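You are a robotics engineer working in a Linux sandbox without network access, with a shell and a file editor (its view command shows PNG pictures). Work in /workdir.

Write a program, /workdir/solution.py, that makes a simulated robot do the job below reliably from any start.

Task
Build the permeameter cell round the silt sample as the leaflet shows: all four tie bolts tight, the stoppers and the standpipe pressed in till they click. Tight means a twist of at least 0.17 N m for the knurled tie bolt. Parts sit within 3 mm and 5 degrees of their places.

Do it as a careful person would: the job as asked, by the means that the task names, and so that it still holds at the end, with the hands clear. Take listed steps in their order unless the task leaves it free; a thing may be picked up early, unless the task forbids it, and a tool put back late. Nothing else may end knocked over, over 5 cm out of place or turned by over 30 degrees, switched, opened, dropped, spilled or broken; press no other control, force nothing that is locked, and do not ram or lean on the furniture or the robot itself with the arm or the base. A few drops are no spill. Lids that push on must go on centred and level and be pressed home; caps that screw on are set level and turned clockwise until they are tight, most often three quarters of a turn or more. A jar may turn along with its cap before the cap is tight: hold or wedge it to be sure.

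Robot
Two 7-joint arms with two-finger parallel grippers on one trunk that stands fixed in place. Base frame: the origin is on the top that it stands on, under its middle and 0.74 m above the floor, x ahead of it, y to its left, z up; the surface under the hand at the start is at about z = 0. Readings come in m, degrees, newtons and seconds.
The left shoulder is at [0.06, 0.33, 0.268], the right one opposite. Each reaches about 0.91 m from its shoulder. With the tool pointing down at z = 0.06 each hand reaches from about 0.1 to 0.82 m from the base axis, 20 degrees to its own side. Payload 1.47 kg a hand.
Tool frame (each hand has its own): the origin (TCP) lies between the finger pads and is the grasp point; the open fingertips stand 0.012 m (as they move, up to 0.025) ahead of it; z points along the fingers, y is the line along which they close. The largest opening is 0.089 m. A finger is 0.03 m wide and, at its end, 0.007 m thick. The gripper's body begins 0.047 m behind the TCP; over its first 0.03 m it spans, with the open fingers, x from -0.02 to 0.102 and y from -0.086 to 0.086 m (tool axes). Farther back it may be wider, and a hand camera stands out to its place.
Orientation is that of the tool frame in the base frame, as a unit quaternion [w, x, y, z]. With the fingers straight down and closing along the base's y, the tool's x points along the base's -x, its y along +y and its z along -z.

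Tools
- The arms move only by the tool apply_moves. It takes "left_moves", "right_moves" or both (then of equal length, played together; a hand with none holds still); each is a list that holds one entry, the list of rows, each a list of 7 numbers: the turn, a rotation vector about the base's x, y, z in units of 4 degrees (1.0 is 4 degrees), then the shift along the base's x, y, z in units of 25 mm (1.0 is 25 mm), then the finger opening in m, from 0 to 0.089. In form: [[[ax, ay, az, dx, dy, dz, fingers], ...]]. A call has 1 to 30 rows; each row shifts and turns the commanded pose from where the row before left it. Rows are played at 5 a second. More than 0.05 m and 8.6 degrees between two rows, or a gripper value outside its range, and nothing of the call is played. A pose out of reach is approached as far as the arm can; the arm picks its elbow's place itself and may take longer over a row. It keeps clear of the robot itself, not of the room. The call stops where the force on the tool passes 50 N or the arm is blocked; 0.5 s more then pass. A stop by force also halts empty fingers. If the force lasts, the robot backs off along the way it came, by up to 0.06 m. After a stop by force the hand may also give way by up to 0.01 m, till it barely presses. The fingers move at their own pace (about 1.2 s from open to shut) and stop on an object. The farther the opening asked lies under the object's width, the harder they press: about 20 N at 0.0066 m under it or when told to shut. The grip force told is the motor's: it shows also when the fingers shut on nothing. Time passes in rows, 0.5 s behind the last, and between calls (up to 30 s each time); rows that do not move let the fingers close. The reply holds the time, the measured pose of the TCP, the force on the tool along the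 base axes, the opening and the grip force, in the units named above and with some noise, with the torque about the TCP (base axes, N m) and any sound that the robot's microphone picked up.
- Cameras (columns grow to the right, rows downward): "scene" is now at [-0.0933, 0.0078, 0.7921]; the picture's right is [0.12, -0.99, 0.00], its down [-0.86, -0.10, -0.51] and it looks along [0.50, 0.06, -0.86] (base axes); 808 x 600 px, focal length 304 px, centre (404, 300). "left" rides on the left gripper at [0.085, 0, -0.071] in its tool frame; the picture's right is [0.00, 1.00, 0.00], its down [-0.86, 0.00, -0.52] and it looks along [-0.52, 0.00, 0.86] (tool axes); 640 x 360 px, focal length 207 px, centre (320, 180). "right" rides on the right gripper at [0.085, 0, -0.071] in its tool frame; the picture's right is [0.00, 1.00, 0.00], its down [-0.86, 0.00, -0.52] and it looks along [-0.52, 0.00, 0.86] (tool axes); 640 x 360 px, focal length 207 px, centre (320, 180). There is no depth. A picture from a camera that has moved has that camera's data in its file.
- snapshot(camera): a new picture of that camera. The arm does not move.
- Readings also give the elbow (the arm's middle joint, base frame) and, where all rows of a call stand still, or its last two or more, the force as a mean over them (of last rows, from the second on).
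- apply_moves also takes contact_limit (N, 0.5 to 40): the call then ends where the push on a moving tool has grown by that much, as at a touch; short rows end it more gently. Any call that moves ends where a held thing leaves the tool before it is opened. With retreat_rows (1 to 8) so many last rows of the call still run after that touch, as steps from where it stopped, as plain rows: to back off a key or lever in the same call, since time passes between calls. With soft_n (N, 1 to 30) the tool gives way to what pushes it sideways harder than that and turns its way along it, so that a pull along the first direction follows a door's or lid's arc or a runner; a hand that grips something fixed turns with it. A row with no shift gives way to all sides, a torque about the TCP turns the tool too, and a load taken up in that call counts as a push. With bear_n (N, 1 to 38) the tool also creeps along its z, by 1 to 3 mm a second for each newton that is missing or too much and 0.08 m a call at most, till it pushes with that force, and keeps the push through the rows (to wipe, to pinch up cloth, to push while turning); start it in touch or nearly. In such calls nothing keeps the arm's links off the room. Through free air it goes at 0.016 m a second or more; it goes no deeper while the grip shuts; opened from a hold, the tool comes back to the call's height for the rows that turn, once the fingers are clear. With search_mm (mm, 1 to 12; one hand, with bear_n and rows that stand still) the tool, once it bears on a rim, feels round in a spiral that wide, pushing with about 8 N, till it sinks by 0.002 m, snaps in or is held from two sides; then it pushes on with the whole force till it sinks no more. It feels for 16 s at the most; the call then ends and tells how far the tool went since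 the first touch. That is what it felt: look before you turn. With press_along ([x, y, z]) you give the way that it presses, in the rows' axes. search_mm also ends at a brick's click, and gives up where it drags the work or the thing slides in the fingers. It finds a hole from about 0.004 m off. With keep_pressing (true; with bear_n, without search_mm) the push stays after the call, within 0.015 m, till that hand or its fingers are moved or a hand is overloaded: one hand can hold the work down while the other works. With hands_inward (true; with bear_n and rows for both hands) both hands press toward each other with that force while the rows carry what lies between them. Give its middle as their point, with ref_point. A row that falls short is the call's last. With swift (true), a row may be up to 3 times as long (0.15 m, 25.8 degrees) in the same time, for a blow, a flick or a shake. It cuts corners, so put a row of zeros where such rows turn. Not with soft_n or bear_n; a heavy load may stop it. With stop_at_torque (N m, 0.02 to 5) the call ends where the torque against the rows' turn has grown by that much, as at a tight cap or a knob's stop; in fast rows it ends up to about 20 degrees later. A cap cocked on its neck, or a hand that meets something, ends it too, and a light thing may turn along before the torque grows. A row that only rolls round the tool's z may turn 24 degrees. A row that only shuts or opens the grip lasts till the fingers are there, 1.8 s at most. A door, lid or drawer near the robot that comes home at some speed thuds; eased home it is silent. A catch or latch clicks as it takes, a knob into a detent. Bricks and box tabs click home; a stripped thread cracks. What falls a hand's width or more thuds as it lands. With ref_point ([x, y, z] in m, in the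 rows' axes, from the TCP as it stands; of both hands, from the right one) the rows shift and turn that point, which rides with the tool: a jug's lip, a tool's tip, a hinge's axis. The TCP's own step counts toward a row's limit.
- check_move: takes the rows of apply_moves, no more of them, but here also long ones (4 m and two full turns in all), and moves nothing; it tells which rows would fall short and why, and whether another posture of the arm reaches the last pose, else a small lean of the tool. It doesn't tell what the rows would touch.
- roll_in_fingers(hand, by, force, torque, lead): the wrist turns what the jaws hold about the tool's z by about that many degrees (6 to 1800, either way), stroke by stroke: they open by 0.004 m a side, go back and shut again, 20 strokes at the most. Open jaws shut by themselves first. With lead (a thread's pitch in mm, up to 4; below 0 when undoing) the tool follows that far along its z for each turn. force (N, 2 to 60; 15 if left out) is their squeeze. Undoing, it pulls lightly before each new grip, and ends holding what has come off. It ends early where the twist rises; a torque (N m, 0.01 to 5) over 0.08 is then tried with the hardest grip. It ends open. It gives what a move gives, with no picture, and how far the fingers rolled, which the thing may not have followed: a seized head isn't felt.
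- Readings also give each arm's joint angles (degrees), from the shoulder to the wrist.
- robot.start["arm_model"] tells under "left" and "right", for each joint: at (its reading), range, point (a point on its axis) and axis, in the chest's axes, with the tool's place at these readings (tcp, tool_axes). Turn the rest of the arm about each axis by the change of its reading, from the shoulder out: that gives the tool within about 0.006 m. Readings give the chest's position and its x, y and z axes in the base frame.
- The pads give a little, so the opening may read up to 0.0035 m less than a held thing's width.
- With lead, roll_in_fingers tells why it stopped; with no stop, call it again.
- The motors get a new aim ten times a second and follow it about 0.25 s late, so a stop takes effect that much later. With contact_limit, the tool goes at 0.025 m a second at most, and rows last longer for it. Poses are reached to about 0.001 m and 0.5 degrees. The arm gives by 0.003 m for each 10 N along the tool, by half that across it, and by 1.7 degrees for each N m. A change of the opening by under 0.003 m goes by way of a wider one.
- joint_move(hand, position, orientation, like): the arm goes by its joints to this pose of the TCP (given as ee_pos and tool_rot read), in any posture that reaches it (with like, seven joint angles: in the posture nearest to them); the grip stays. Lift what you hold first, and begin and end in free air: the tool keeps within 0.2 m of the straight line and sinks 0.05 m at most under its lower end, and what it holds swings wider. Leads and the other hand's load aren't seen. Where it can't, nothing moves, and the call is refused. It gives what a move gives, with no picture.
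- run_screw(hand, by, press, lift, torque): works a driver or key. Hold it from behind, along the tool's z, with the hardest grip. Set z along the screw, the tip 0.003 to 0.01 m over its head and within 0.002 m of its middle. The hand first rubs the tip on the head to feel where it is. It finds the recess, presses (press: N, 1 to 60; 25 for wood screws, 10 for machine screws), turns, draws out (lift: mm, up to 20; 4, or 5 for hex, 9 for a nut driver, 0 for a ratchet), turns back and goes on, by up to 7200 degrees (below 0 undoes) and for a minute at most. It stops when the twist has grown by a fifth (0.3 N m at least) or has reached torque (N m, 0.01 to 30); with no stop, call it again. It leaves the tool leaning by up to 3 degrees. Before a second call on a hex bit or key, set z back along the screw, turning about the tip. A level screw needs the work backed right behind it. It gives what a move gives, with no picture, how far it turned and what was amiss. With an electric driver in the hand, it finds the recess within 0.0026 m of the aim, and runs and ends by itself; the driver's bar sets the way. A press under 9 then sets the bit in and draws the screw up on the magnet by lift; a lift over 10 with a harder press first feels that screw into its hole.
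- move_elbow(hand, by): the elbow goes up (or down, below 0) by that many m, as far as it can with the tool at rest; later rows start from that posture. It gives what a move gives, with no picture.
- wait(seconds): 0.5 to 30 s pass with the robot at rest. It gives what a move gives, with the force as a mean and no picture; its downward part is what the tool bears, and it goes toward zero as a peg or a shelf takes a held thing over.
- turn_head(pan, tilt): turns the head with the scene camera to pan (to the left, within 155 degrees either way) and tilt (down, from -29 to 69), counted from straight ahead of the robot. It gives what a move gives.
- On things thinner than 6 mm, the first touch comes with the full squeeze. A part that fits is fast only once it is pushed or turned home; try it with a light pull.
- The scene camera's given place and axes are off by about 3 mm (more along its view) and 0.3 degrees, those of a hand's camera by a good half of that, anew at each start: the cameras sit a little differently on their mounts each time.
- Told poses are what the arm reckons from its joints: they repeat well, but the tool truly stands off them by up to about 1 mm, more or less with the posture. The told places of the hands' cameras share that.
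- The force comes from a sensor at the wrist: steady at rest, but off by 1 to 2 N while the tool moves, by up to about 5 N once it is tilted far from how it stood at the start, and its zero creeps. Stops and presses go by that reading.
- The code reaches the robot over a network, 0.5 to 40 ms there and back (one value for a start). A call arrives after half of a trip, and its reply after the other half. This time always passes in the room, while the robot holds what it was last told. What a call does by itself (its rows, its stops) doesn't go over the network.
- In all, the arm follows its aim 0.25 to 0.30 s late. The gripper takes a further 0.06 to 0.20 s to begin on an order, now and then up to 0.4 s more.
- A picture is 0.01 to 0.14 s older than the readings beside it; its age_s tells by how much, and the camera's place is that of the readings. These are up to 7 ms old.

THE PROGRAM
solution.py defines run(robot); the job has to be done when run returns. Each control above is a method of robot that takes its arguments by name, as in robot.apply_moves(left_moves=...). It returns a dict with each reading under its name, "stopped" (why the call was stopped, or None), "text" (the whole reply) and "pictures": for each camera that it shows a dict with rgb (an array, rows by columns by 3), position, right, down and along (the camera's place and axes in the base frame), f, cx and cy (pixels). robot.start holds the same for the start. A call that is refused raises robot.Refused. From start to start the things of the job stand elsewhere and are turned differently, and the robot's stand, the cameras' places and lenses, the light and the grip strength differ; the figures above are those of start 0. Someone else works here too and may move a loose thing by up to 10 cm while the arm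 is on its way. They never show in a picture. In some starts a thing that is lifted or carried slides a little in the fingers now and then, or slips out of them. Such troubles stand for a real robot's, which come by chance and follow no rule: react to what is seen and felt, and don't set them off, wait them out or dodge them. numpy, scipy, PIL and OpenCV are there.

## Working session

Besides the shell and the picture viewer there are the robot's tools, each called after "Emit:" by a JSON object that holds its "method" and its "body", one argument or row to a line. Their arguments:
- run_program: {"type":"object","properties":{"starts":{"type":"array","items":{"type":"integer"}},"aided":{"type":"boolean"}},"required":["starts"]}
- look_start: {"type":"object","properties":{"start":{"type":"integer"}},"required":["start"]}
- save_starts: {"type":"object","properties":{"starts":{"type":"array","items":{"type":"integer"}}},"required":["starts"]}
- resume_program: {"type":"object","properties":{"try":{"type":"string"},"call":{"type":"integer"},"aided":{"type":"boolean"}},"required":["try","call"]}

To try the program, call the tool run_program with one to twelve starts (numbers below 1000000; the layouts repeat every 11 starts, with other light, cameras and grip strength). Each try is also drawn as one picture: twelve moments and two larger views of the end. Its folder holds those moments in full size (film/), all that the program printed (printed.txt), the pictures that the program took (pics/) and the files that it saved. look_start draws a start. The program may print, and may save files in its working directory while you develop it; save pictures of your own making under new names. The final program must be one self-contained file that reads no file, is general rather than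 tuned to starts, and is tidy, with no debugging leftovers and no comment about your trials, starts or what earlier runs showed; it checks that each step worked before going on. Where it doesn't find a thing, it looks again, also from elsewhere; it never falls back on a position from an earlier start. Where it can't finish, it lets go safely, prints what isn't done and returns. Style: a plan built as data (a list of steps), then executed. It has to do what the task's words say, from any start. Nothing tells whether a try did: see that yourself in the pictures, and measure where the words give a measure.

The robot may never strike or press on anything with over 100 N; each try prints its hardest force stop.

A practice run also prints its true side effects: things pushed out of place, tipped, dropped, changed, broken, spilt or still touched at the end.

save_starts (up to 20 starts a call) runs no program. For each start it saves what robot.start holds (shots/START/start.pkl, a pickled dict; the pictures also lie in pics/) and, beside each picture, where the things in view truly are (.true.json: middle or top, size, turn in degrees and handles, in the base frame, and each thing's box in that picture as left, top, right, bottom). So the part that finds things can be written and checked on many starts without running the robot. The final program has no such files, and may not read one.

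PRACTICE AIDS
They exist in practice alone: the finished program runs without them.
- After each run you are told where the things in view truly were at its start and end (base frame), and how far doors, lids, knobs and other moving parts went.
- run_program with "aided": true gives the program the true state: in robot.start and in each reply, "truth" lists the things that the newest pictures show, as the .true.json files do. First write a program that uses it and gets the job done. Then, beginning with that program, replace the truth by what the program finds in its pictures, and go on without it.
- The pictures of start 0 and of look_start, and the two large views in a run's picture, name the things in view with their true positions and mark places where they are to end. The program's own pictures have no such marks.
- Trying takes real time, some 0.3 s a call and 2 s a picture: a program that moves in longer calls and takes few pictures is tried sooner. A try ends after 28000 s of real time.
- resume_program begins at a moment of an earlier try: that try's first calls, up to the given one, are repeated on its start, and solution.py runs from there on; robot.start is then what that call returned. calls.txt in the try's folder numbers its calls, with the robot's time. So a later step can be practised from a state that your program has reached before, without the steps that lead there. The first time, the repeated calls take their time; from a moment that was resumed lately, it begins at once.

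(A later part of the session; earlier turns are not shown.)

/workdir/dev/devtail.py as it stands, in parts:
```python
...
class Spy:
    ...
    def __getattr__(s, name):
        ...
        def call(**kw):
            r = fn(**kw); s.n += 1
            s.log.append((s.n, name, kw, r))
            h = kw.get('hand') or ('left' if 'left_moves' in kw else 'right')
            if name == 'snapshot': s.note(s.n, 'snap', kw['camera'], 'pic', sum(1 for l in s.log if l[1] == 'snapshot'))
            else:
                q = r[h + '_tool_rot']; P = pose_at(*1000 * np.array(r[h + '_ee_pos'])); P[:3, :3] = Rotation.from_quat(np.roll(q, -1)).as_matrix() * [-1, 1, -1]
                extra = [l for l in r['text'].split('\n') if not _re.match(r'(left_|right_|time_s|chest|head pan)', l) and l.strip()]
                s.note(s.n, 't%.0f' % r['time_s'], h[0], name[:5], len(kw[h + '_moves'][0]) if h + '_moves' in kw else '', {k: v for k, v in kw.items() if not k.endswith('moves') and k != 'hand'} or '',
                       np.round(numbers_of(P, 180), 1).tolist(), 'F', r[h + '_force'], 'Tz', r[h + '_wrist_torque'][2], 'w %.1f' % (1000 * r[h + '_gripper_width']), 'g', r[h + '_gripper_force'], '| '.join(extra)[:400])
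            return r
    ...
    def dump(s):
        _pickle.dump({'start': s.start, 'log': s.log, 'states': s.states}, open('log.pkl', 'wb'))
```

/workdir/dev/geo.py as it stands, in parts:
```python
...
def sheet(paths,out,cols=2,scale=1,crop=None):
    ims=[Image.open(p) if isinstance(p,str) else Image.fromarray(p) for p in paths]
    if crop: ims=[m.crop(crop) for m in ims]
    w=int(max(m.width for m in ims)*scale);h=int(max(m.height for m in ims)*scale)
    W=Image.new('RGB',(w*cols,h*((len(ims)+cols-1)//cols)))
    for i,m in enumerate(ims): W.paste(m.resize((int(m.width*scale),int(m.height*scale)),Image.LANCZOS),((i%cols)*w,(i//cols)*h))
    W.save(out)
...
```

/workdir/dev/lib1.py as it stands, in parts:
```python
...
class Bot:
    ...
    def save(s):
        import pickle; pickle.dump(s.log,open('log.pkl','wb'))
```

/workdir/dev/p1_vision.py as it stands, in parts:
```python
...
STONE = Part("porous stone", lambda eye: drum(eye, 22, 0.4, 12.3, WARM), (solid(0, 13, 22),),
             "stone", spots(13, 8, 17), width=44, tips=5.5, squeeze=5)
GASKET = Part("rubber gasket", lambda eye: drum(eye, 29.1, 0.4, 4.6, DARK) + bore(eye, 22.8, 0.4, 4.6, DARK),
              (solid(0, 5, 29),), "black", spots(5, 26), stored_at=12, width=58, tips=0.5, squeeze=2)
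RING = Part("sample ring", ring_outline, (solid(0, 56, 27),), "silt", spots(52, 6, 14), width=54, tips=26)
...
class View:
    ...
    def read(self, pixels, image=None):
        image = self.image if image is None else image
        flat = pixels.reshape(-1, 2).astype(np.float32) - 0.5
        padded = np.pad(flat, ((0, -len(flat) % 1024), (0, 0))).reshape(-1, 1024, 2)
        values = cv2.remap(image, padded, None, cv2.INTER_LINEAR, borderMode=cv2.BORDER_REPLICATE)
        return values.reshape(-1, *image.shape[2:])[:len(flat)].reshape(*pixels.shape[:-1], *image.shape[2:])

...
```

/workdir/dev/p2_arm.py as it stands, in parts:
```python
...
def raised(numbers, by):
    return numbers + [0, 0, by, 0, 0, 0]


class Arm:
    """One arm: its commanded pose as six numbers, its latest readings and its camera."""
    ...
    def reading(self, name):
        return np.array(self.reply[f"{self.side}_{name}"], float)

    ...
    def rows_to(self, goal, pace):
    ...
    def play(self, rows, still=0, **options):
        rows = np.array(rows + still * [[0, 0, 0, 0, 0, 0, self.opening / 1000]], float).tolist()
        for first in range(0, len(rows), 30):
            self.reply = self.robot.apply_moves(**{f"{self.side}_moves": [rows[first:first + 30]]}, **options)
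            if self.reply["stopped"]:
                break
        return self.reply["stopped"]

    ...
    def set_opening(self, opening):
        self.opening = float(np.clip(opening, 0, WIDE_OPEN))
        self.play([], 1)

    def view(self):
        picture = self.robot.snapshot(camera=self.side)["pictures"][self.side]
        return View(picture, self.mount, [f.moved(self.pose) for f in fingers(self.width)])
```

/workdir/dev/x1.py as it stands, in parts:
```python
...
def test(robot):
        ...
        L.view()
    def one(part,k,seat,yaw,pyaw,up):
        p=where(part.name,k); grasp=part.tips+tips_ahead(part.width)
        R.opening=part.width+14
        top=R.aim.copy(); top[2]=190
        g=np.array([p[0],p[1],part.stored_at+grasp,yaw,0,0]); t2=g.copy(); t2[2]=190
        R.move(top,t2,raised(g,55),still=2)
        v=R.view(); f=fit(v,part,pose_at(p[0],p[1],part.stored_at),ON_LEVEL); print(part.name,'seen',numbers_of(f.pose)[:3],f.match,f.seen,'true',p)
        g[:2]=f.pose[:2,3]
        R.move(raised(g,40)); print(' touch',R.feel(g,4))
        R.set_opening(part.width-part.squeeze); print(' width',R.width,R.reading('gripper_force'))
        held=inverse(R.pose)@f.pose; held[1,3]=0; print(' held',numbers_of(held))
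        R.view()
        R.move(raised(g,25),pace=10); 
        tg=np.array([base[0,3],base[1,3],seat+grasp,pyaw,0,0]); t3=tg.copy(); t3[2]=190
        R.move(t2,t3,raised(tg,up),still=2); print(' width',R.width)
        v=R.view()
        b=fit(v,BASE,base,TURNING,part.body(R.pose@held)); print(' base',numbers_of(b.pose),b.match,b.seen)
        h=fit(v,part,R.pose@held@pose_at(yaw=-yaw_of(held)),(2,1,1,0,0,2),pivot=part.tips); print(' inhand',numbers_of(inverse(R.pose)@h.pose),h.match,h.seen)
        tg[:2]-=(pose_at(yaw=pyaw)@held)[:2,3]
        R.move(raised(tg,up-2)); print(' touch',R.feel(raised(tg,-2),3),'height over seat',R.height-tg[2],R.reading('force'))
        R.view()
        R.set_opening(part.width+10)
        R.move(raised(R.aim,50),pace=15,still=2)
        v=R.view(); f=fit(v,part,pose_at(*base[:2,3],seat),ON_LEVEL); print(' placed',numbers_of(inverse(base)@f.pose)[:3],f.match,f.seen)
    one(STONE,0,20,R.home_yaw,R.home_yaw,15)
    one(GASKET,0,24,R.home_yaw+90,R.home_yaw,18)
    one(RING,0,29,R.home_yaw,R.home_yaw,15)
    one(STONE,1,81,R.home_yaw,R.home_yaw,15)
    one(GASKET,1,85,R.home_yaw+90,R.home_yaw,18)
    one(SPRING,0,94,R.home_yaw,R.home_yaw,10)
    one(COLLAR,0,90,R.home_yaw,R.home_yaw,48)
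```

```bash
cd /workdir/dev; cat ../runs/007_start4/trace.txt; ls ../runs/007_start4/pics | grep png; python -c "
import geo,glob
geo.sheet(sorted(glob.glob('../runs/007_start4/pics/*_right.png'))[4:],'/tmp/s2.png',cols=3,scale=1)
"
```

```text
1 t5 l apply 23  [480.1, 255.2, 329.3, 180.0, -0.1, -0.0] F [-0.3, 0.1, 0.1] Tz -0.01 w 88.9 g 0.1 left joints allow a turn about the tool's z of: [190.0, -160.0]
2 t10 r apply 23  [481.2, -325.4, 330.8, 180.0, 0.1, 0.2] F [-0.1, -0.4, -0.2] Tz -0.01 w 88.9 g 0.1 right joints allow a turn about the tool's z of: [170.0, -180.0]
3 t13 r apply 11  [453.8, -75.3, 176.3, 180.0, -0.1, -0.2] F [0.2, 0.0, 0.1] Tz 0.0 w 88.9 g 0.1 right joints allow a turn about the tool's z of: [140.0, -200.0]
4 snap right pic 1
5 t17 r apply 15  [403.5, -62.4, 116.1, 270.0, -0.1, -0.1] F [0.1, 0.2, 0.2] Tz 0.01 w 88.9 g 0.2 right joints allow a turn about the tool's z of: [220.0, -120.0]
6 snap right pic 2
7 t23 r apply 26  [403.1, -90.0, 116.2, 89.7, 0.1, -0.1] F [0.0, 0.2, 0.1] Tz -0.01 w 88.9 g 0.0 right joints allow a turn about the tool's z of: [50.0, -300.0]
8 snap right pic 3
9 t27 r apply 19  [590.1, -347.7, 88.3, 179.9, 0.1, -0.1] F [-0.1, -0.1, -0.1] Tz -0.01 w 58.1 g 0.1 right joints allow a turn about the tool's z of: [210.0, -180.0]
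10 snap right pic 4
11 t28 r apply 1  [591.2, -347.7, 73.3, 179.8, 0.2, -0.1] F [-0.2, -0.1, 0.3] Tz 0.0 w 58.1 g 0.1 right joints allow a turn about the tool's z of: [210.0, -210.0]
12 t30 r apply 9 {'contact_limit': 4} [590.7, -348.4, 32.2, 179.9, -0.3, 0.0] F [0.3, 0.2, 0.2] Tz -0.01 w 58.1 g 0.2 right joints allow a turn about the tool's z of: [210.0, -210.0]
13 t32 r apply 1  [590.7, -348.3, 32.4, 179.9, -0.3, 0.0] F [0.0, 0.3, 0.7] Tz 0.0 w 44.0 g 15.7 right joints allow a turn about the tool's z of: [210.0, -210.0]
14 snap right pic 5
15 t33 r apply 3  [590.7, -348.4, 57.5, 179.9, -0.2, 0.0] F [-0.2, 0.2, -0.3] Tz 0.0 w 44.0 g 16.2 right joints allow a turn about the tool's z of: [210.0, -210.0]
16 t38 r apply 19  [403.9, -74.2, 63.2, 180.2, -0.2, 0.1] F [0.0, -0.2, -0.6] Tz 0.01 w 44.0 g 15.9 right joints allow a turn about the tool's z of: [140.0, -220.0]
17 snap right pic 6
18 t38 r apply 1  [403.8, -74.1, 62.1, 180.2, -0.2, 0.1] F [0.0, 0.0, -0.5] Tz 0.01 w 44.0 g 16.3 right joints allow a turn about the tool's z of: [140.0, -220.0]
19 t40 r apply 4 {'contact_limit': 3} [403.7, -74.9, 49.6, 179.7, 0.2, 0.1] F [-0.2, 0.1, 0.6] Tz 0.0 w 44.0 g 16.2 right joints allow a turn about the tool's z of: [140.0, -220.0]| stopped in row 4 (right hand): the force on the tool changed by as much as was asked; the commanded pose now lies on the row's line, as far along as the tool got
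20 snap right pic 7
21 t42 r apply 1  [403.7, -74.9, 49.6, 179.7, 0.2, 0.1] F [-0.2, -0.1, 0.0] Tz 0.0 w 53.9 g 0.1 right joints allow a turn about the tool's z of: [140.0, -220.0]
22 t43 r apply 6  [403.4, -74.6, 99.3, 179.7, 0.2, 0.1] F [-0.2, 0.2, -0.1] Tz 0.01 w 53.9 g 0.1 right joints allow a turn about the tool's z of: [140.0, -210.0]
23 snap right pic 8
24 t48 r apply 20  [512.2, -349.5, 88.8, 270.3, 0.1, -0.2] F [-0.1, 0.0, 0.0] Tz 0.0 w 71.9 g 0.0 right joints allow a turn about the tool's z of: [310.0, -80.0]
25 snap right pic 9
26 t49 r apply 1  [513.4, -348.9, 73.7, 270.3, 0.1, -0.2] F [-0.1, 0.0, 0.2] Tz 0.0 w 71.9 g 0.1 right joints allow a turn about the tool's z of: [310.0, -80.0]
27 t51 r apply 8 {'contact_limit': 4} [512.8, -348.7, 33.4, 269.8, 0.1, -0.1] F [0.1, 0.0, 0.3] Tz 0.0 w 71.9 g 0.0 right joints allow a turn about the tool's z of: [310.0, -80.0]
28 t52 r apply 1  [512.8, -348.7, 33.3, 269.8, 0.1, -0.1] F [0.0, 0.1, 0.2] Tz 0.0 w 58.1 g 4.5 right joints allow a turn about the tool's z of: [310.0, -80.0]
29 snap right pic 10
30 t54 r apply 3  [512.9, -348.8, 43.3, 269.8, 0.1, -0.1] F [0.0, 0.1, -0.2] Tz -0.01 w 56.1 g 0.0 right joints allow a turn about the tool's z of: [310.0, -80.0]| stopped in row 3 (right hand): the held thing left the tool; the commanded pose is now the measured one
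000_left.png
000_right.png
000_scene.png
006_right.png
009_right.png
012_right.png
014_right.png
019_right.png
023_right.png
027_right.png
030_right.png
033_right.png
037_right.png
```

View /tmp/s2.png

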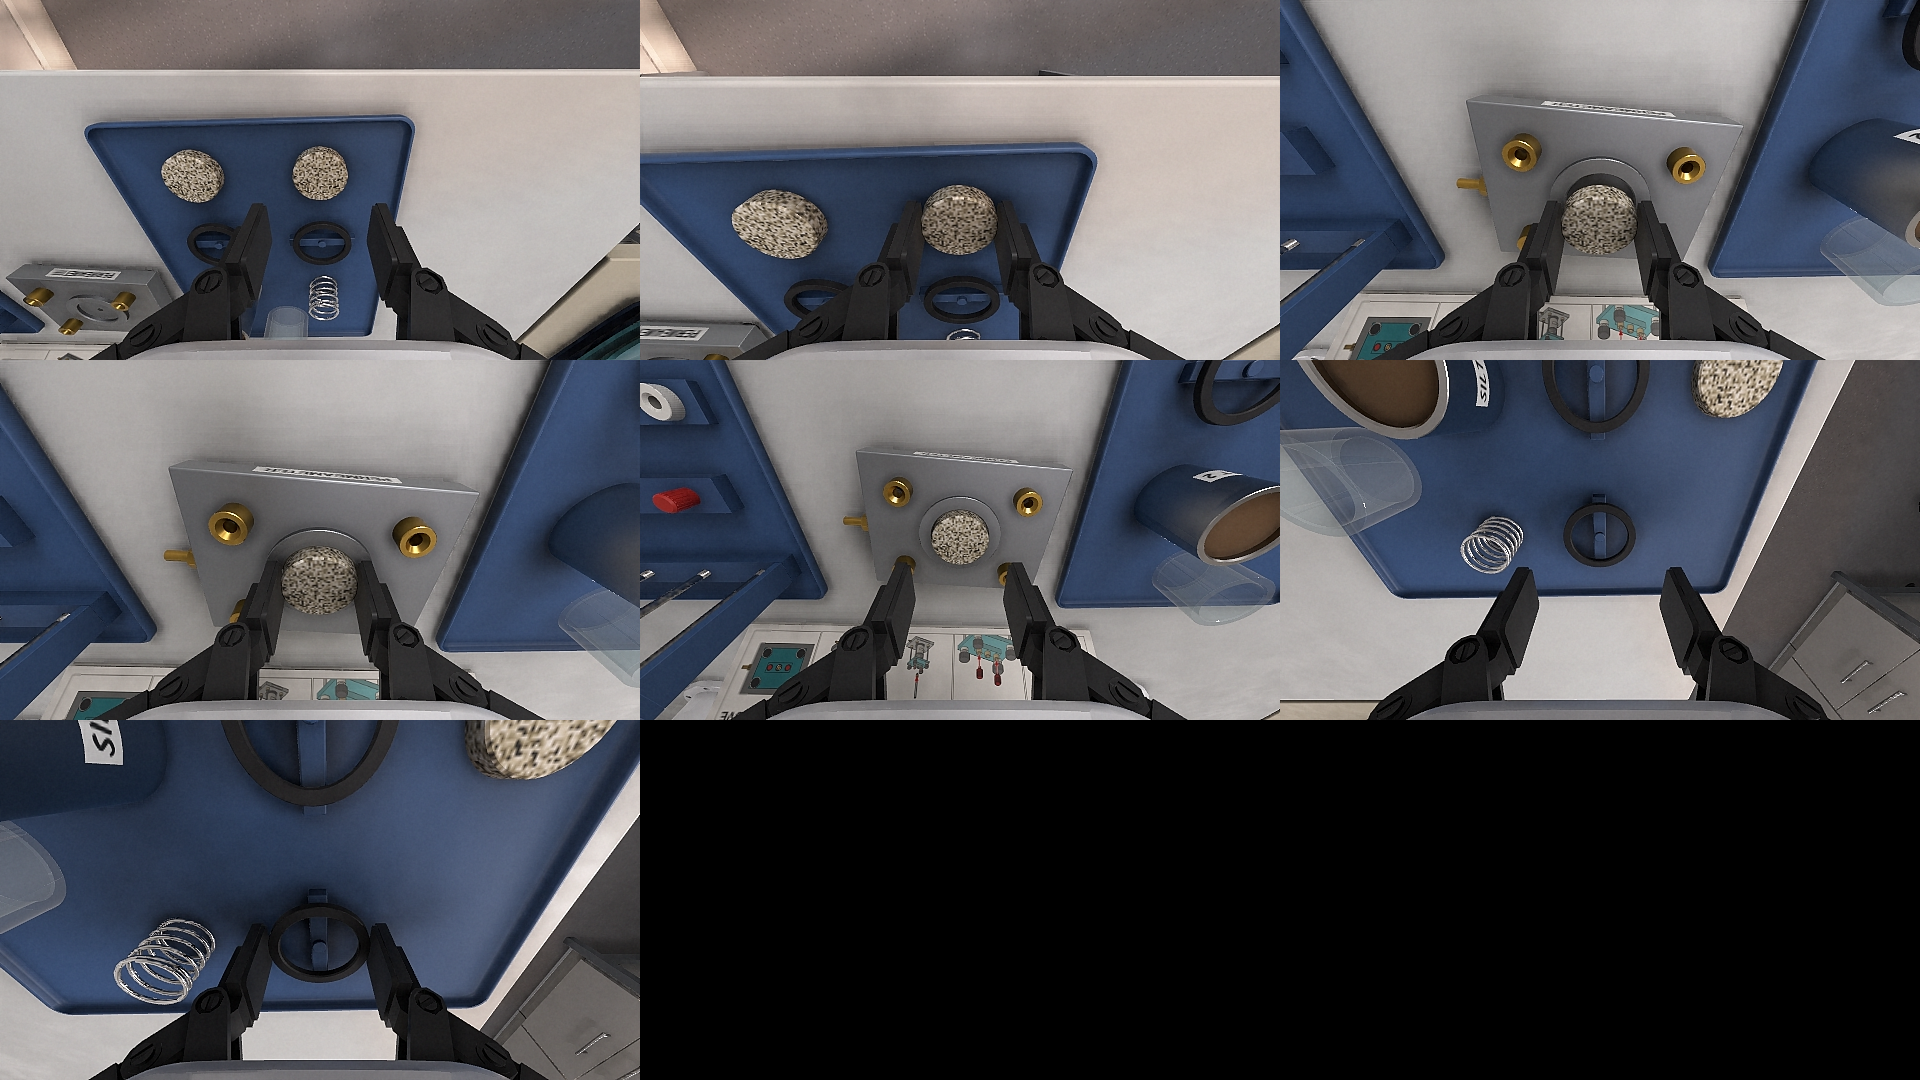

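```bash
cd /workdir/dev; sed -i 's/width=58, tips=0.5, squeeze=2)/width=58, tips=-1.5, squeeze=5)/' p1_vision.py
python - <<'EOF'
s=open('devtail.py').read()
s=s.replace("r'(left_|right_|time_s|chest|head pan)'","r'(left_|right_|time_s|chest|head pan|left joints|right joints)'")
open('devtail.py','w').write(s)
s=open('x1.py').read()
s=s.replace("one(STONE,0,20,","one(STONE,0,21,")
open('x1.py','w').write(s)
EOF
cat p1_vision.py p2_arm.py devtail.py x1.py > ../solution.py
```

```text
(no output)
```

Emit:
{"method": "run_program", "body": {
  "starts": [4],
  "aided": true
}}

```text
start 4: the program crashed; ended at 54 s after 30 calls; force stops 0; side effects: none; picture: runs/008_start4/film.png
truly, at the start (base frame, m): permeameter base middle [0.405, -0.064, 0.017], turned 85.0 degrees; porous stone middle [0.588, -0.244, 0.011], turned 91.0 degrees; rubber gasket middle [0.51, -0.246, 0.015], turned 91.0 degrees; sample ring middle [0.428, -0.248, 0.032], turned 91.0 degrees; porous stone middle [0.591, -0.348, 0.011], turned 91.0 degrees; rubber gasket middle [0.513, -0.35, 0.015], turned 91.0 degrees; cell spring middle [0.431, -0.352, 0.021], turned 91.0 degrees; cell collar middle [0.352, -0.302, 0.026], turned 91.0 degrees; cell head plate middle [0.585, 0.193, 0.023], turned 90.0 degrees; bolt bush middle [0.495, 0.112, 0.013], turned 90.0 degrees; bolt bush middle [0.495, 0.166, 0.013], turned 90.0 degrees; bolt bush middle [0.494, 0.22, 0.013], turned 90.0 degrees; bolt bush middle [0.494, 0.274, 0.013], turned 90.0 degrees; knurled tie bolt middle [0.361, 0.111, 0.078], turned 90.0 degrees; knurled tie bolt middle [0.361, 0.165, 0.078], turned 90.0 degrees; knurled tie bolt middle [0.36, 0.219, 0.078], turned 90.0 degrees
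truly, at the end (base frame, m): permeameter base middle [0.405, -0.064, 0.017], turned 85.0 degrees; porous stone middle [0.588, -0.244, 0.011], turned 91.0 degrees; rubber gasket middle [0.51, -0.246, 0.015], turned 91.0 degrees; sample ring middle [0.428, -0.248, 0.032], turned 91.0 degrees; porous stone middle [0.404, -0.075, 0.028], turned 91.0 degrees; rubber gasket middle [0.514, -0.35, 0.015], turned 92.0 degrees; cell spring middle [0.431, -0.352, 0.021], turned 91.0 degrees; cell collar middle [0.352, -0.302, 0.026], turned 91.0 degrees; cell head plate middle [0.585, 0.193, 0.023], turned 90.0 degrees; bolt bush middle [0.495, 0.112, 0.013], turned 90.0 degrees; bolt bush middle [0.495, 0.166, 0.013], turned 90.0 degrees; bolt bush middle [0.494, 0.22, 0.013], turned 90.0 degrees; bolt bush middle [0.494, 0.274, 0.013], turned 90.0 degrees; knurled tie bolt middle [0.361, 0.111, 0.078], turned 90.0 degrees; knurled tie bolt middle [0.361, 0.165, 0.078], turned 90.0 degrees; knurled tie bolt middle [0.36, 0.219, 0.078], turned 90.0 degrees
-180.00000000000003 180.0
[ 0.55  0.87  1.08  0.17 -0.01 -0.  ] [403.6  -74.6    0.    85.02   0.     0.  ]
porous stone seen [ 590.97 -347.88    3.99] 1.0 1.0 true [ 591. -348.   11.]
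 touch False
 width 44.0 15.7
 held [ -0.47   0.   -29.11 179.89   0.11  -0.  ]
 width 44.0
 base [403.66 -74.65   0.07  84.96   0.     0.  ] 1.0 0.5098039215686274
 inhand [ -0.11  -0.11 -29.61   0.     0.11   0.57] 0.7944551125789682 0.8727272727272727
 touch True height over seat -0.04155686354955179 [-0.3 -0.2  0.6]
 placed [ 0.67 -0.33 21.01] 0.9251041921702299 1.0
rubber gasket seen [ 512.87 -349.42   11.92] 0.9185012542444175 1.0 true [ 513. -350.   15.]
 touch False
 width 58.1 15.9
 held [  0.22   0.   -19.68  89.84   0.16  -0.  ]
Traceback (most recent call last):
  File "solution.py", line 621, in run
    try: test(spy)
         ~~~~^^^^^
  File "solution.py", line 663, in test
    one(GASKET,0,24,R.home_yaw+90,R.home_yaw,18)
    ~~~^^^^^^^^^^^^^^^^^^^^^^^^^^^^^^^^^^^^^^^^^
  File "solution.py", line 650, in one
    R.move(raised(g,25),pace=10);
    ~~~~~~^^^^^^^^^^^^^^^^^^^^^^
  File "solution.py", line 570, in move
    raise Trouble(f"the {self.side} hand did not arrive ({stopped or 'out of reach'})")
<run_path>.Trouble: the right hand did not arrive (stopped in row 3 (right hand): the held thing left the tool; the commanded pose is now the measured one)
```

```bash
cd /workdir/dev; tail -6 ../runs/008_start4/trace.txt; python -c "
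import geo,glob
from PIL import Image
import pickle
fs=sorted(glob.glob('../runs/008_start4/pics/*_right.png'))
L=pickle.load(open('../runs/004_start4/log.pkl','rb'))
a=Image.open(fs[-1]).crop((240,150,400,280)).resize((960,780),Image.LANCZOS)
b=Image.fromarray(L[21]['pic']['rgb']).resize((1280,720),Image.LANCZOS)
W=Image.new('RGB',(2240,780)); W.paste(a,(0,0)); W.paste(b,(960,0)); W.save('/tmp/s2.png')
"
```

```text
25 snap right pic 9
26 t49 r apply 1  [513.4, -350.6, 71.3, 270.2, -0.0, 0.2] F [0.0, 0.1, 0.0] Tz 0.0 w 71.9 g 0.1 
27 t51 r apply 8 {'contact_limit': 4} [513.5, -349.2, 31.5, 270.2, -0.0, 0.2] F [0.0, -0.2, 0.1] Tz 0.01 w 71.9 g 0.0 
28 t53 r apply 1  [513.4, -349.2, 31.6, 270.2, -0.0, 0.2] F [0.0, 0.3, 0.5] Tz 0.01 w 58.1 g 15.9 
29 snap right pic 10
30 t54 r apply 3  [514.7, -348.8, 41.9, 270.2, 0.0, -0.2] F [0.2, 0.0, 1.1] Tz -0.01 w 51.3 g 0.0 stopped in row 3 (right hand): the held thing left the tool; the commanded pose is now the measured one
```

View /tmp/s2.png

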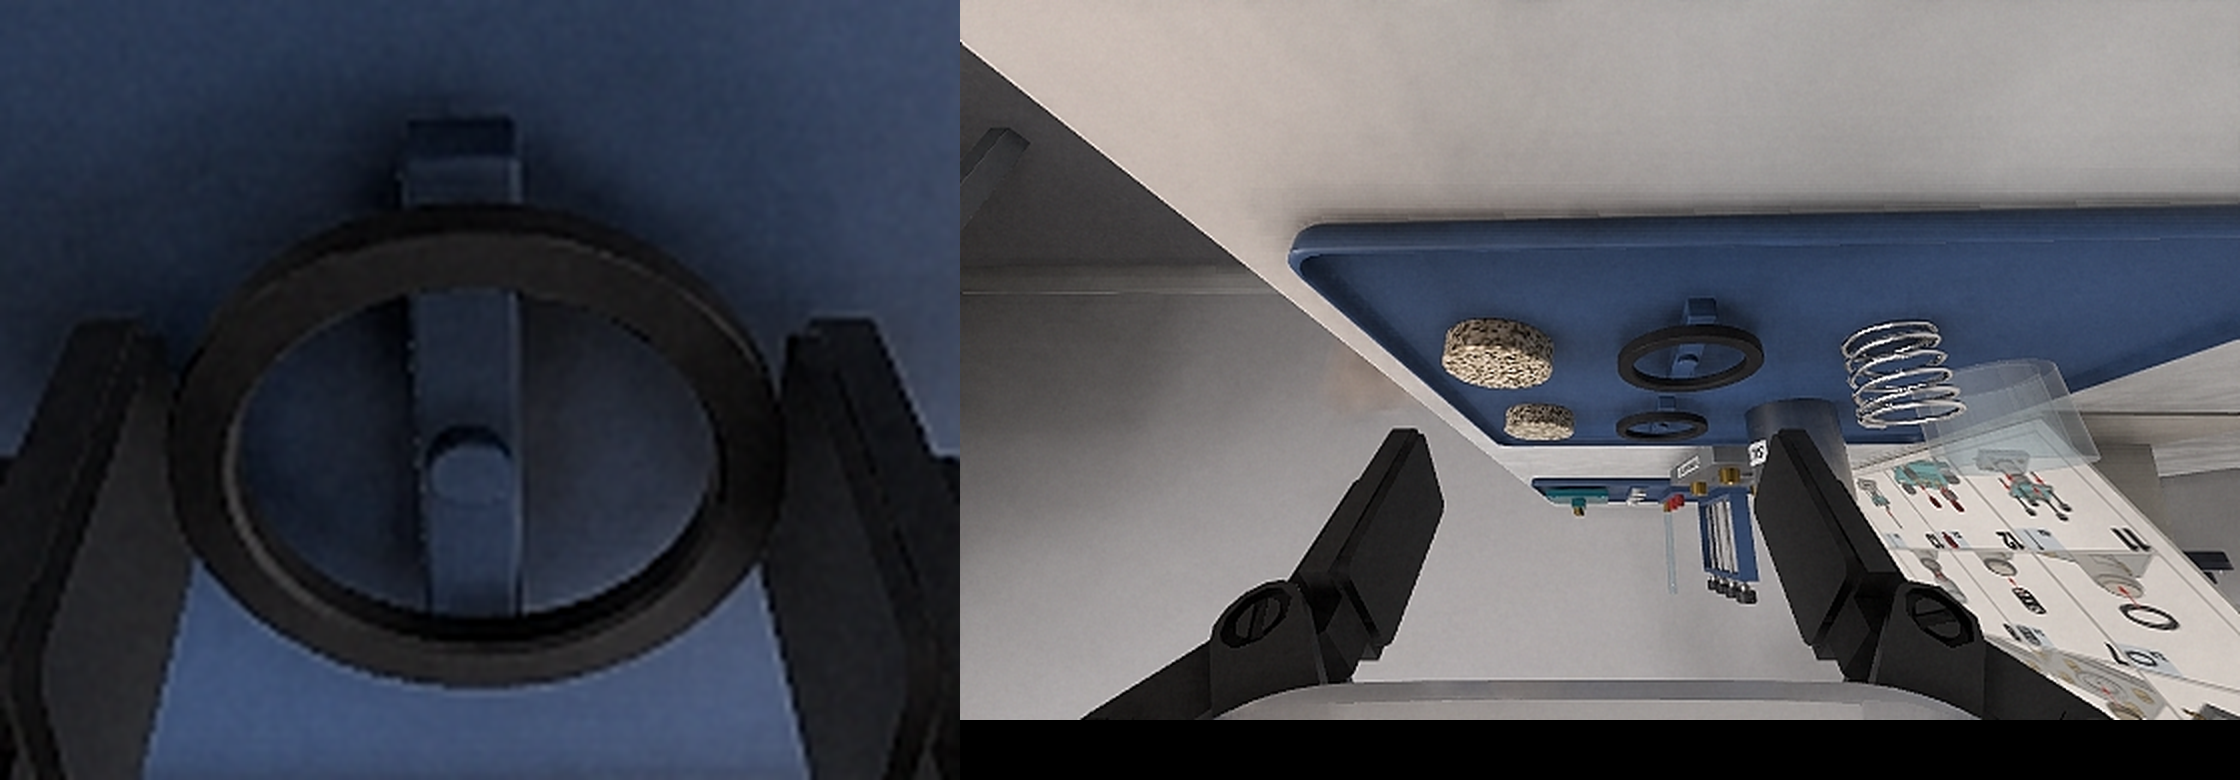

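```bash
cd /workdir/dev; python - <<'EOF'
s=open('x1.py').read()
s=s.replace("    one(STONE,0,21,","""    _one=one
    def one(*a):
        for k in range(3):
            try: return _one(*a)
            except Trouble as e:
                print('TROUBLE',e); R.view(); R.set_opening(a[0].width+14)
    one(STONE,0,21,""")
s=s.replace("    def one(part,k","    def one(part,k")
s=s.replace("""    _one=one
    def one(*a):""","""    def tries(*a):""").replace("_one(*a)","one(*a)")
import re
s=re.sub(r"\n    one\(","\n    tries(",s)
open('x1.py','w').write(s)
EOF
cat p1_vision.py p2_arm.py devtail.py x1.py > ../solution.py
```

```text
(no output)
```

Emit:
{"method": "run_program", "body": {
  "starts": [4],
  "aided": true
}}

```text
start 4: the program ran to its end; ended at 181 s after 137 calls; force stops 0; side effects: none; picture: runs/009_start4/film.png
truly, at the start (base frame, m): permeameter base middle [0.405, -0.064, 0.017], turned 85.0 degrees; porous stone middle [0.588, -0.244, 0.011], turned 91.0 degrees; rubber gasket middle [0.51, -0.246, 0.015], turned 91.0 degrees; sample ring middle [0.428, -0.248, 0.032], turned 91.0 degrees; porous stone middle [0.591, -0.348, 0.011], turned 91.0 degrees; rubber gasket middle [0.513, -0.35, 0.015], turned 91.0 degrees; cell spring middle [0.431, -0.352, 0.021], turned 91.0 degrees; cell collar middle [0.352, -0.302, 0.026], turned 91.0 degrees; cell head plate middle [0.585, 0.193, 0.023], turned 90.0 degrees; bolt bush middle [0.495, 0.112, 0.013], turned 90.0 degrees; bolt bush middle [0.495, 0.166, 0.013], turned 90.0 degrees; bolt bush middle [0.494, 0.22, 0.013], turned 90.0 degrees; bolt bush middle [0.494, 0.274, 0.013], turned 90.0 degrees; knurled tie bolt middle [0.361, 0.111, 0.078], turned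 90.0 degrees; knurled tie bolt middle [0.361, 0.165, 0.078], turned 90.0 degrees; knurled tie bolt middle [0.36, 0.219, 0.078], turned 90.0 degrees
truly, at the end (base frame, m): permeameter base middle [0.405, -0.064, 0.017], turned 85.0 degrees; porous stone middle [0.404, -0.075, 0.088], turned 91.0 degrees; rubber gasket middle [0.511, -0.246, 0.015], turned 92.0 degrees; sample ring middle [0.403, -0.075, 0.058], turned 92.0 degrees; porous stone middle [0.404, -0.075, 0.027], turned 92.0 degrees; rubber gasket middle [0.512, -0.35, 0.015], turned 92.0 degrees; cell spring middle [0.405, -0.075, 0.111], turned 91.0 degrees; cell collar middle [0.404, -0.075, 0.108], turned 91.0 degrees; cell head plate middle [0.585, 0.193, 0.023], turned 90.0 degrees; bolt bush middle [0.495, 0.112, 0.013], turned 90.0 degrees; bolt bush middle [0.495, 0.166, 0.013], turned 90.0 degrees; bolt bush middle [0.494, 0.22, 0.013], turned 90.0 degrees; bolt bush middle [0.494, 0.274, 0.013], turned 90.0 degrees; knurled tie bolt middle [0.361, 0.111, 0.078], turned 90.0 degrees; knurled tie bolt middle [0.361, 0.165, 0.078], turned 90.0 degrees; knurled tie bolt middle [0.36, 0.219, 0.078], turned 90.0 degrees
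 touch True height over seat 0.7288541592548796 [ 0.3  0.3 -2.4]
 placed [ 0.08  0.18 29.08] 0.8271326033436522 1.0
porous stone seen [ 588.23 -244.06    3.99] 1.0 1.0 true [ 588. -244.   11.]
 touch False
 width 44.0 13.4
 held [  -0.34    0.    -28.51 -179.77   -0.46    0.23]
 width 44.0
 base [403.75 -74.56   0.03  84.96   0.     0.  ] 0.8972344792437279 0.8529411764705882
 inhand [  0.27  -0.23 -29.28  -0.    -0.46   1.18] 0.6003241031727893 0.8545454545454545
 touch True height over seat 0.15844313645045816 [ 0.1 -0.1  0.7]
 placed [ 0.29 -0.33 81.01] 0.7309315755963326 1.0
rubber gasket seen [ 510.09 -245.76   11.91] 0.9312249718997323 1.0 true [ 510. -246.   15.]
 touch False
 width 58.1 15.7
 held [ -0.48   0.   -19.48  89.84   0.08   0.41]
TROUBLE the right hand did not arrive (stopped in row 3 (right hand): the held thing left the tool; the commanded pose is now the measured one)
rubber gasket seen [ 510.13 -245.63   11.91] 0.9546690810532844 1.0 true [ 510. -246.   15.]
 touch False
 width 58.1 16.3
 held [ -0.7    0.   -20.39  90.    -0.08   0.08]
TROUBLE the right hand did not arrive (stopped in row 3 (right hand): the held thing left the tool; the commanded pose is now the measured one)
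rubber gasket seen [ 511.09 -245.22   11.93] 0.9279217528339597 1.0 true [ 510. -246.   15.]
 touch False
 width 58.1 15.9
 held [  0.22   0.   -19.57  90.     0.16   0.  ]
TROUBLE the right hand did not arrive (stopped in row 3 (right hand): the held thing left the tool; the commanded pose is now the measured one)
cell spring seen [ 430.49 -352.15    3.97] 0.9090909090909091 1.0 true [ 431. -352.   21.]
 touch False
 width 34.1 13.9
 held [   0.31    0.    -32.03 -179.89    0.11    0.  ]
 width 34.1
 base [403.63 -74.6    0.04  84.99   0.     0.  ] 0.8958333333333334 0.9411764705882353
 inhand [  1.11   0.81 -33.59  -0.     0.11  -0.53] 0.5777777777777777 0.8181818181818182
 touch True height over seat -0.11507144165116756 [ 0.2 -0.4  1. ]
 placed [-0.07 -0.63 93.97] 0.6363636363636364 1.0
cell collar seen [ 351.52 -302.05    3.91] 0.8590363276004792 1.0 true [ 352. -302.   26.]
 touch False
 width 58.1 24.3
 held [ -0.09   0.   -36.69 179.77   0.34   0.11]
 width 58.1
 base [403.65 -74.5    0.01  85.     0.     0.  ] 0.9175257731958762 0.9509803921568627
 inhand [  0.07  -0.08 -37.3   -0.     0.34  -0.44] 0.5523222309293099 0.9363636363636364
 touch False height over seat -2.434753829797998 [ 0.1 -0.4 -0.6]
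 placed [ 0.56 -0.7  89.98] 0.4648816977689664 1.0
```

```bash
cd /workdir/dev; grep -B2 -A1 "left the tool" ../runs/009_start4/trace.txt | cut -c1-200; grep -i -E "sound|click|thud" ../runs/009_start4/trace.txt | cut -c1-300;  python -c "
import geo,glob
fs=sorted(glob.glob('../runs/009_start4/pics/*_right.png'))
print(len(fs))
geo.sheet([fs[i] for i in (9,10,11,13,14,-10,-8,-7,-6,-3,-2,-1)],'/tmp/s2.png',cols=4,scale=2,crop=(200,100,440,300))
"
```

```text
28 t53 r apply 1  [513.2, -349.3, 31.3, 270.0, -0.3, -0.3] F [-0.1, -0.1, 0.3] Tz 0.0 w 58.1 g 16.2 
29 snap right pic 10
30 t54 r apply 3  [513.6, -350.0, 43.6, 270.1, -0.3, -0.3] F [0.1, -0.4, -0.1] Tz 0.0 w 47.5 g 0.1 stopped in row 3 (right hand): the held thing left the tool; the commanded pose is now the measured o
31 snap right pic 11
--
37 t62 r apply 1  [512.4, -349.6, 31.4, 269.8, 0.2, -0.0] F [-0.1, 0.0, 0.7] Tz 0.0 w 58.1 g 16.2 
38 snap right pic 13
39 t63 r apply 3  [512.2, -349.6, 45.4, 269.8, 0.3, 0.2] F [0.2, -0.4, 0.4] Tz 0.0 w 51.9 g 0.0 stopped in row 3 (right hand): the held thing left the tool; the commanded pose is now the measured one
40 snap right pic 14
--
46 t72 r apply 1  [512.2, -350.0, 31.9, 269.9, 0.3, -0.0] F [0.2, -0.1, 0.3] Tz 0.0 w 58.1 g 16.4 
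47 snap right pic 16
48 t73 r apply 3  [513.1, -349.9, 41.6, 269.9, 0.3, -0.2] F [0.7, -0.6, 1.2] Tz -0.01 w 51.3 g 0.0 stopped in row 3 (right hand): the held thing left the tool; the commanded pose is now the measured o
49 snap right pic 17
--
85 t120 r apply 1  [511.0, -246.1, 31.4, 270.2, -0.4, 0.1] F [0.2, -0.3, 0.4] Tz 0.0 w 58.1 g 15.7 
86 snap right pic 29
87 t122 r apply 3  [511.0, -246.0, 44.8, 270.2, -0.2, 0.1] F [0.4, -0.4, 0.4] Tz 0.01 w 51.3 g 0.1 stopped in row 3 (right hand): the held thing left the tool; the commanded pose is now the measured o
88 snap right pic 30
--
94 t131 r apply 1  [511.0, -246.3, 32.3, 270.0, -0.1, -0.1] F [0.0, -0.1, 0.5] Tz 0.0 w 58.1 g 16.3 
95 snap right pic 32
96 t132 r apply 3  [510.5, -246.0, 45.9, 270.0, -0.1, -0.2] F [-1.1, 0.1, 0.7] Tz 0.01 w 51.7 g 0.0 stopped in row 3 (right hand): the held thing left the tool; the commanded pose is now the measured 
97 snap right pic 33
--
103 t141 r apply 1  [510.6, -245.0, 31.5, 270.0, 0.0, 0.2] F [0.2, -0.2, 0.3] Tz 0.01 w 58.1 g 15.9 
104 snap right pic 35
105 t142 r apply 3  [511.2, -245.3, 46.2, 270.0, 0.0, -0.0] F [0.5, -0.4, 1.0] Tz 0.0 w 53.2 g 0.0 stopped in row 3 (right hand): the held thing left the tool; the commanded pose is now the measured o
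106 snap right pic 36
47
```

View /tmp/s2.png

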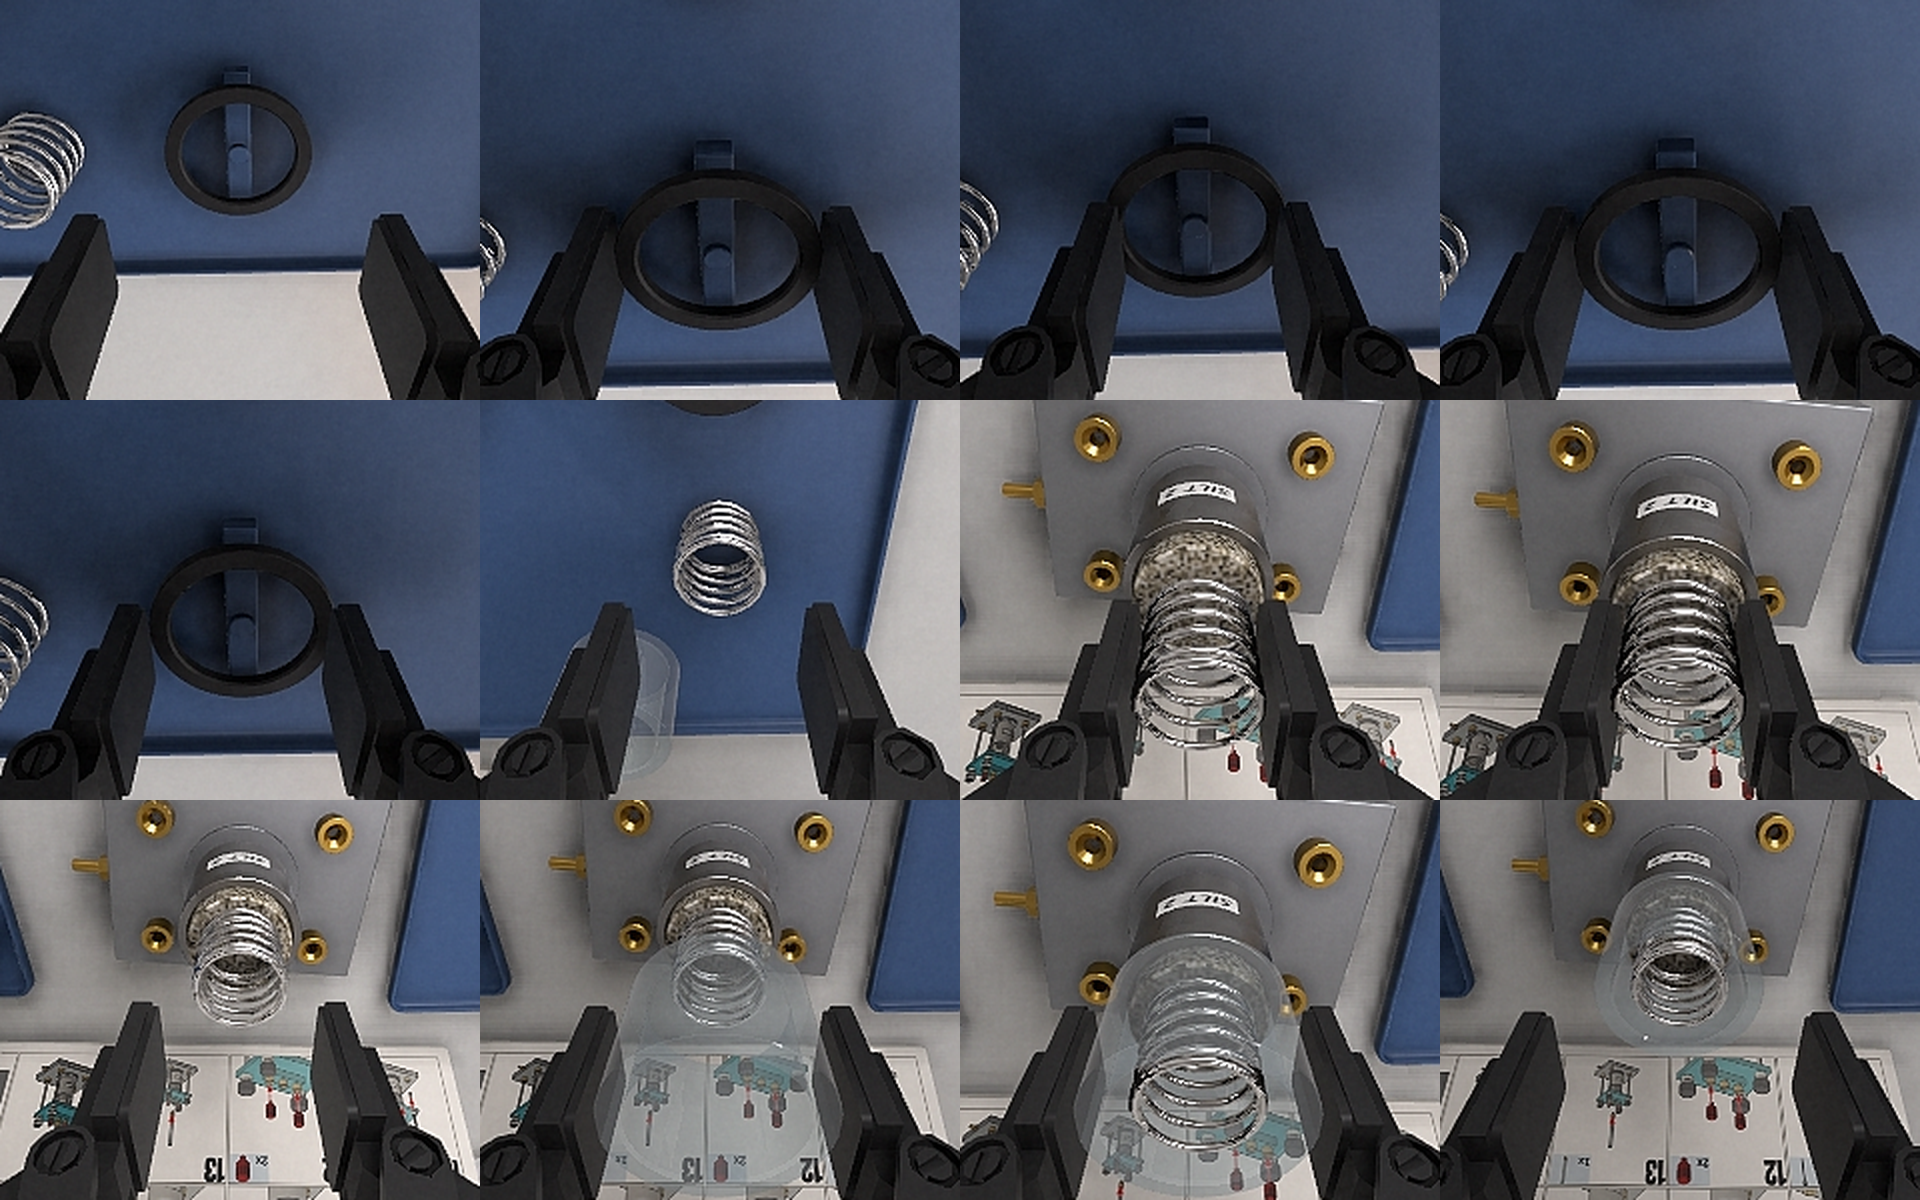

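```bash
cd /workdir/dev; cat > x2.py <<'EOF'

def run(robot):
    spy=Spy(robot)
    try: test(spy)
    finally: spy.dump()
def test(robot):
    print([k for k in robot.start if k not in('text',)])
    robot.start.setdefault('arm_model',{h:{'at':[0],'axis':[[0,0,1]]} for h in('left','right')})
    R=Arm(robot,'right'); R.opening=53; R.home_yaw=-180; R.aim[3]=-90
    for k in range(8):
        R.play(R.rows_to(raised(R.aim,1.5),5),3); print(round(R.height,1),R.reading('force'),R.reading('wrist_torque'),R.width,R.reading('gripper_force'),R.reply['stopped'])
        if k in(1,3): R.view()
EOF
cat p1_vision.py p2_arm.py devtail.py x2.py > ../solution.py
```

```text
(no output)
```

Emit:
{"method": "resume_program", "body": {
  "try": "009_start4",
  "call": 28,
  "aided": true
}}

```text
start 4: the program ran to its end; ended at 64 s after 10 calls; force stops 0; side effects: none; picture: runs/010_start4/film.png
truly, at the start (base frame, m): permeameter base middle [0.405, -0.064, 0.017], turned 85.0 degrees; porous stone middle [0.588, -0.244, 0.011], turned 91.0 degrees; rubber gasket middle [0.51, -0.246, 0.015], turned 91.0 degrees; sample ring middle [0.428, -0.248, 0.032], turned 91.0 degrees; porous stone middle [0.591, -0.348, 0.011], turned 91.0 degrees; rubber gasket middle [0.513, -0.35, 0.015], turned 91.0 degrees; cell spring middle [0.431, -0.352, 0.021], turned 91.0 degrees; cell collar middle [0.352, -0.302, 0.026], turned 91.0 degrees; cell head plate middle [0.585, 0.193, 0.023], turned 90.0 degrees; bolt bush middle [0.495, 0.112, 0.013], turned 90.0 degrees; bolt bush middle [0.495, 0.166, 0.013], turned 90.0 degrees; bolt bush middle [0.494, 0.22, 0.013], turned 90.0 degrees; bolt bush middle [0.494, 0.274, 0.013], turned 90.0 degrees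; knurled tie bolt middle [0.361, 0.111, 0.078], turned 90.0 degrees; knurled tie bolt middle [0.361, 0.165, 0.078], turned 90.0 degrees; knurled tie bolt middle [0.36, 0.219, 0.078], turned 90.0 degrees
truly, at the end (base frame, m): permeameter base middle [0.405, -0.064, 0.017], turned 85.0 degrees; porous stone middle [0.588, -0.244, 0.011], turned 91.0 degrees; rubber gasket middle [0.51, -0.246, 0.015], turned 91.0 degrees; sample ring middle [0.428, -0.248, 0.032], turned 91.0 degrees; porous stone middle [0.404, -0.075, 0.028], turned 92.0 degrees; rubber gasket middle [0.51, -0.35, 0.015], turned 91.0 degrees; cell spring middle [0.431, -0.352, 0.021], turned 91.0 degrees; cell collar middle [0.352, -0.302, 0.026], turned 91.0 degrees; cell head plate middle [0.585, 0.193, 0.023], turned 90.0 degrees; bolt bush middle [0.495, 0.112, 0.013], turned 90.0 degrees; bolt bush middle [0.495, 0.166, 0.013], turned 90.0 degrees; bolt bush middle [0.494, 0.22, 0.013], turned 90.0 degrees; bolt bush middle [0.494, 0.274, 0.013], turned 90.0 degrees; knurled tie bolt middle [0.361, 0.111, 0.078], turned 90.0 degrees; knurled tie bolt middle [0.361, 0.165, 0.078], turned 90.0 degrees; knurled tie bolt middle [0.36, 0.219, 0.078], turned 90.0 degrees
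['stopped', 'time_s', 'left_ee_pos', 'left_tool_rot', 'left_force', 'left_mean force', 'left_wrist_torque', 'left_gripper_width', 'left_gripper_force', 'left_joint angles', 'left_elbow', 'right_ee_pos', 'right_tool_rot', 'right_force', 'right_mean force', 'right_wrist_torque', 'right_gripper_width', 'right_gripper_force', 'right_joint angles', 'right_elbow', "right joints allow a turn about the tool's z of", 'chest position', 'chest axes', 'head pan, tilt', 'truth', 'pictures', 'arm_model']
33.0 [-0.1  0.  -0.1] [ 0.   -0.02  0.  ] 56.800000000000004 11.1 None
33.9 [0.1 0.  0. ] [0.   0.03 0.  ] 56.800000000000004 11.2 None
36.2 [ 0.   0.2 -0.1] [-0.03  0.    0.  ] 55.7 5.4 stopped in row 4 (right hand): the held thing left the tool; the commanded pose is now the measured one
36.8 [0.1 0.  0.2] [0. 0. 0.] 52.8 0.0 stopped in row 4 (right hand): the held thing left the tool; the commanded pose is now the measured one
38.7 [ 0.  -0.1  0.2] [0.01 0.   0.  ] 52.8 0.2 None
39.9 [0.  0.2 0.1] [-0.03 -0.01  0.01] 52.8 0.1 None
41.7 [0.1 0.1 0.2] [-0.02  0.02  0.  ] 52.8 0.0 None
42.9 [-0.1 -0.2  0.2] [ 0.03 -0.02  0.  ] 52.8 0.1 None
```

```bash
cd /workdir/dev; python -c "
import geo,glob
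fs=sorted(glob.glob('../runs/010_start4/pics/*_right.png'))
print(fs)
geo.sheet(['../runs/009_start4/pics/037_right.png']+fs[-2:],'/tmp/s2.png',cols=3,scale=4,crop=(240,160,400,290))
"
```

```text
['../runs/010_start4/pics/041_right.png', '../runs/010_start4/pics/045_right.png']Traceback (most recent call last):
  File "<string>", line 5, in <module>
    geo.sheet(['../runs/009_start4/pics/037_right.png']+fs[-2:],'/tmp/s2.png',cols=3,scale=4,crop=(240,160,400,290))
    ~~~~~~~~~^^^^^^^^^^^^^^^^^^^^^^^^^^^^^^^^^^^^^^^^^^^^^^^^^^^^^^^^^^^^^^^^^^^^^^^^^^^^^^^^^^^^^^^^^^^^^^^^^^^^^^^
  File "/workdir/dev/geo.py", line 27, in sheet
    ims=[Image.open(p) if isinstance(p,str) else Image.fromarray(p) for p in paths]
         ~~~~~~~~~~^^^
    fp = builtins.open(filename, "rb")
FileNotFoundError: [Errno 2] No such file or directory: '../runs/009_start4/pics/037_right.png'
```

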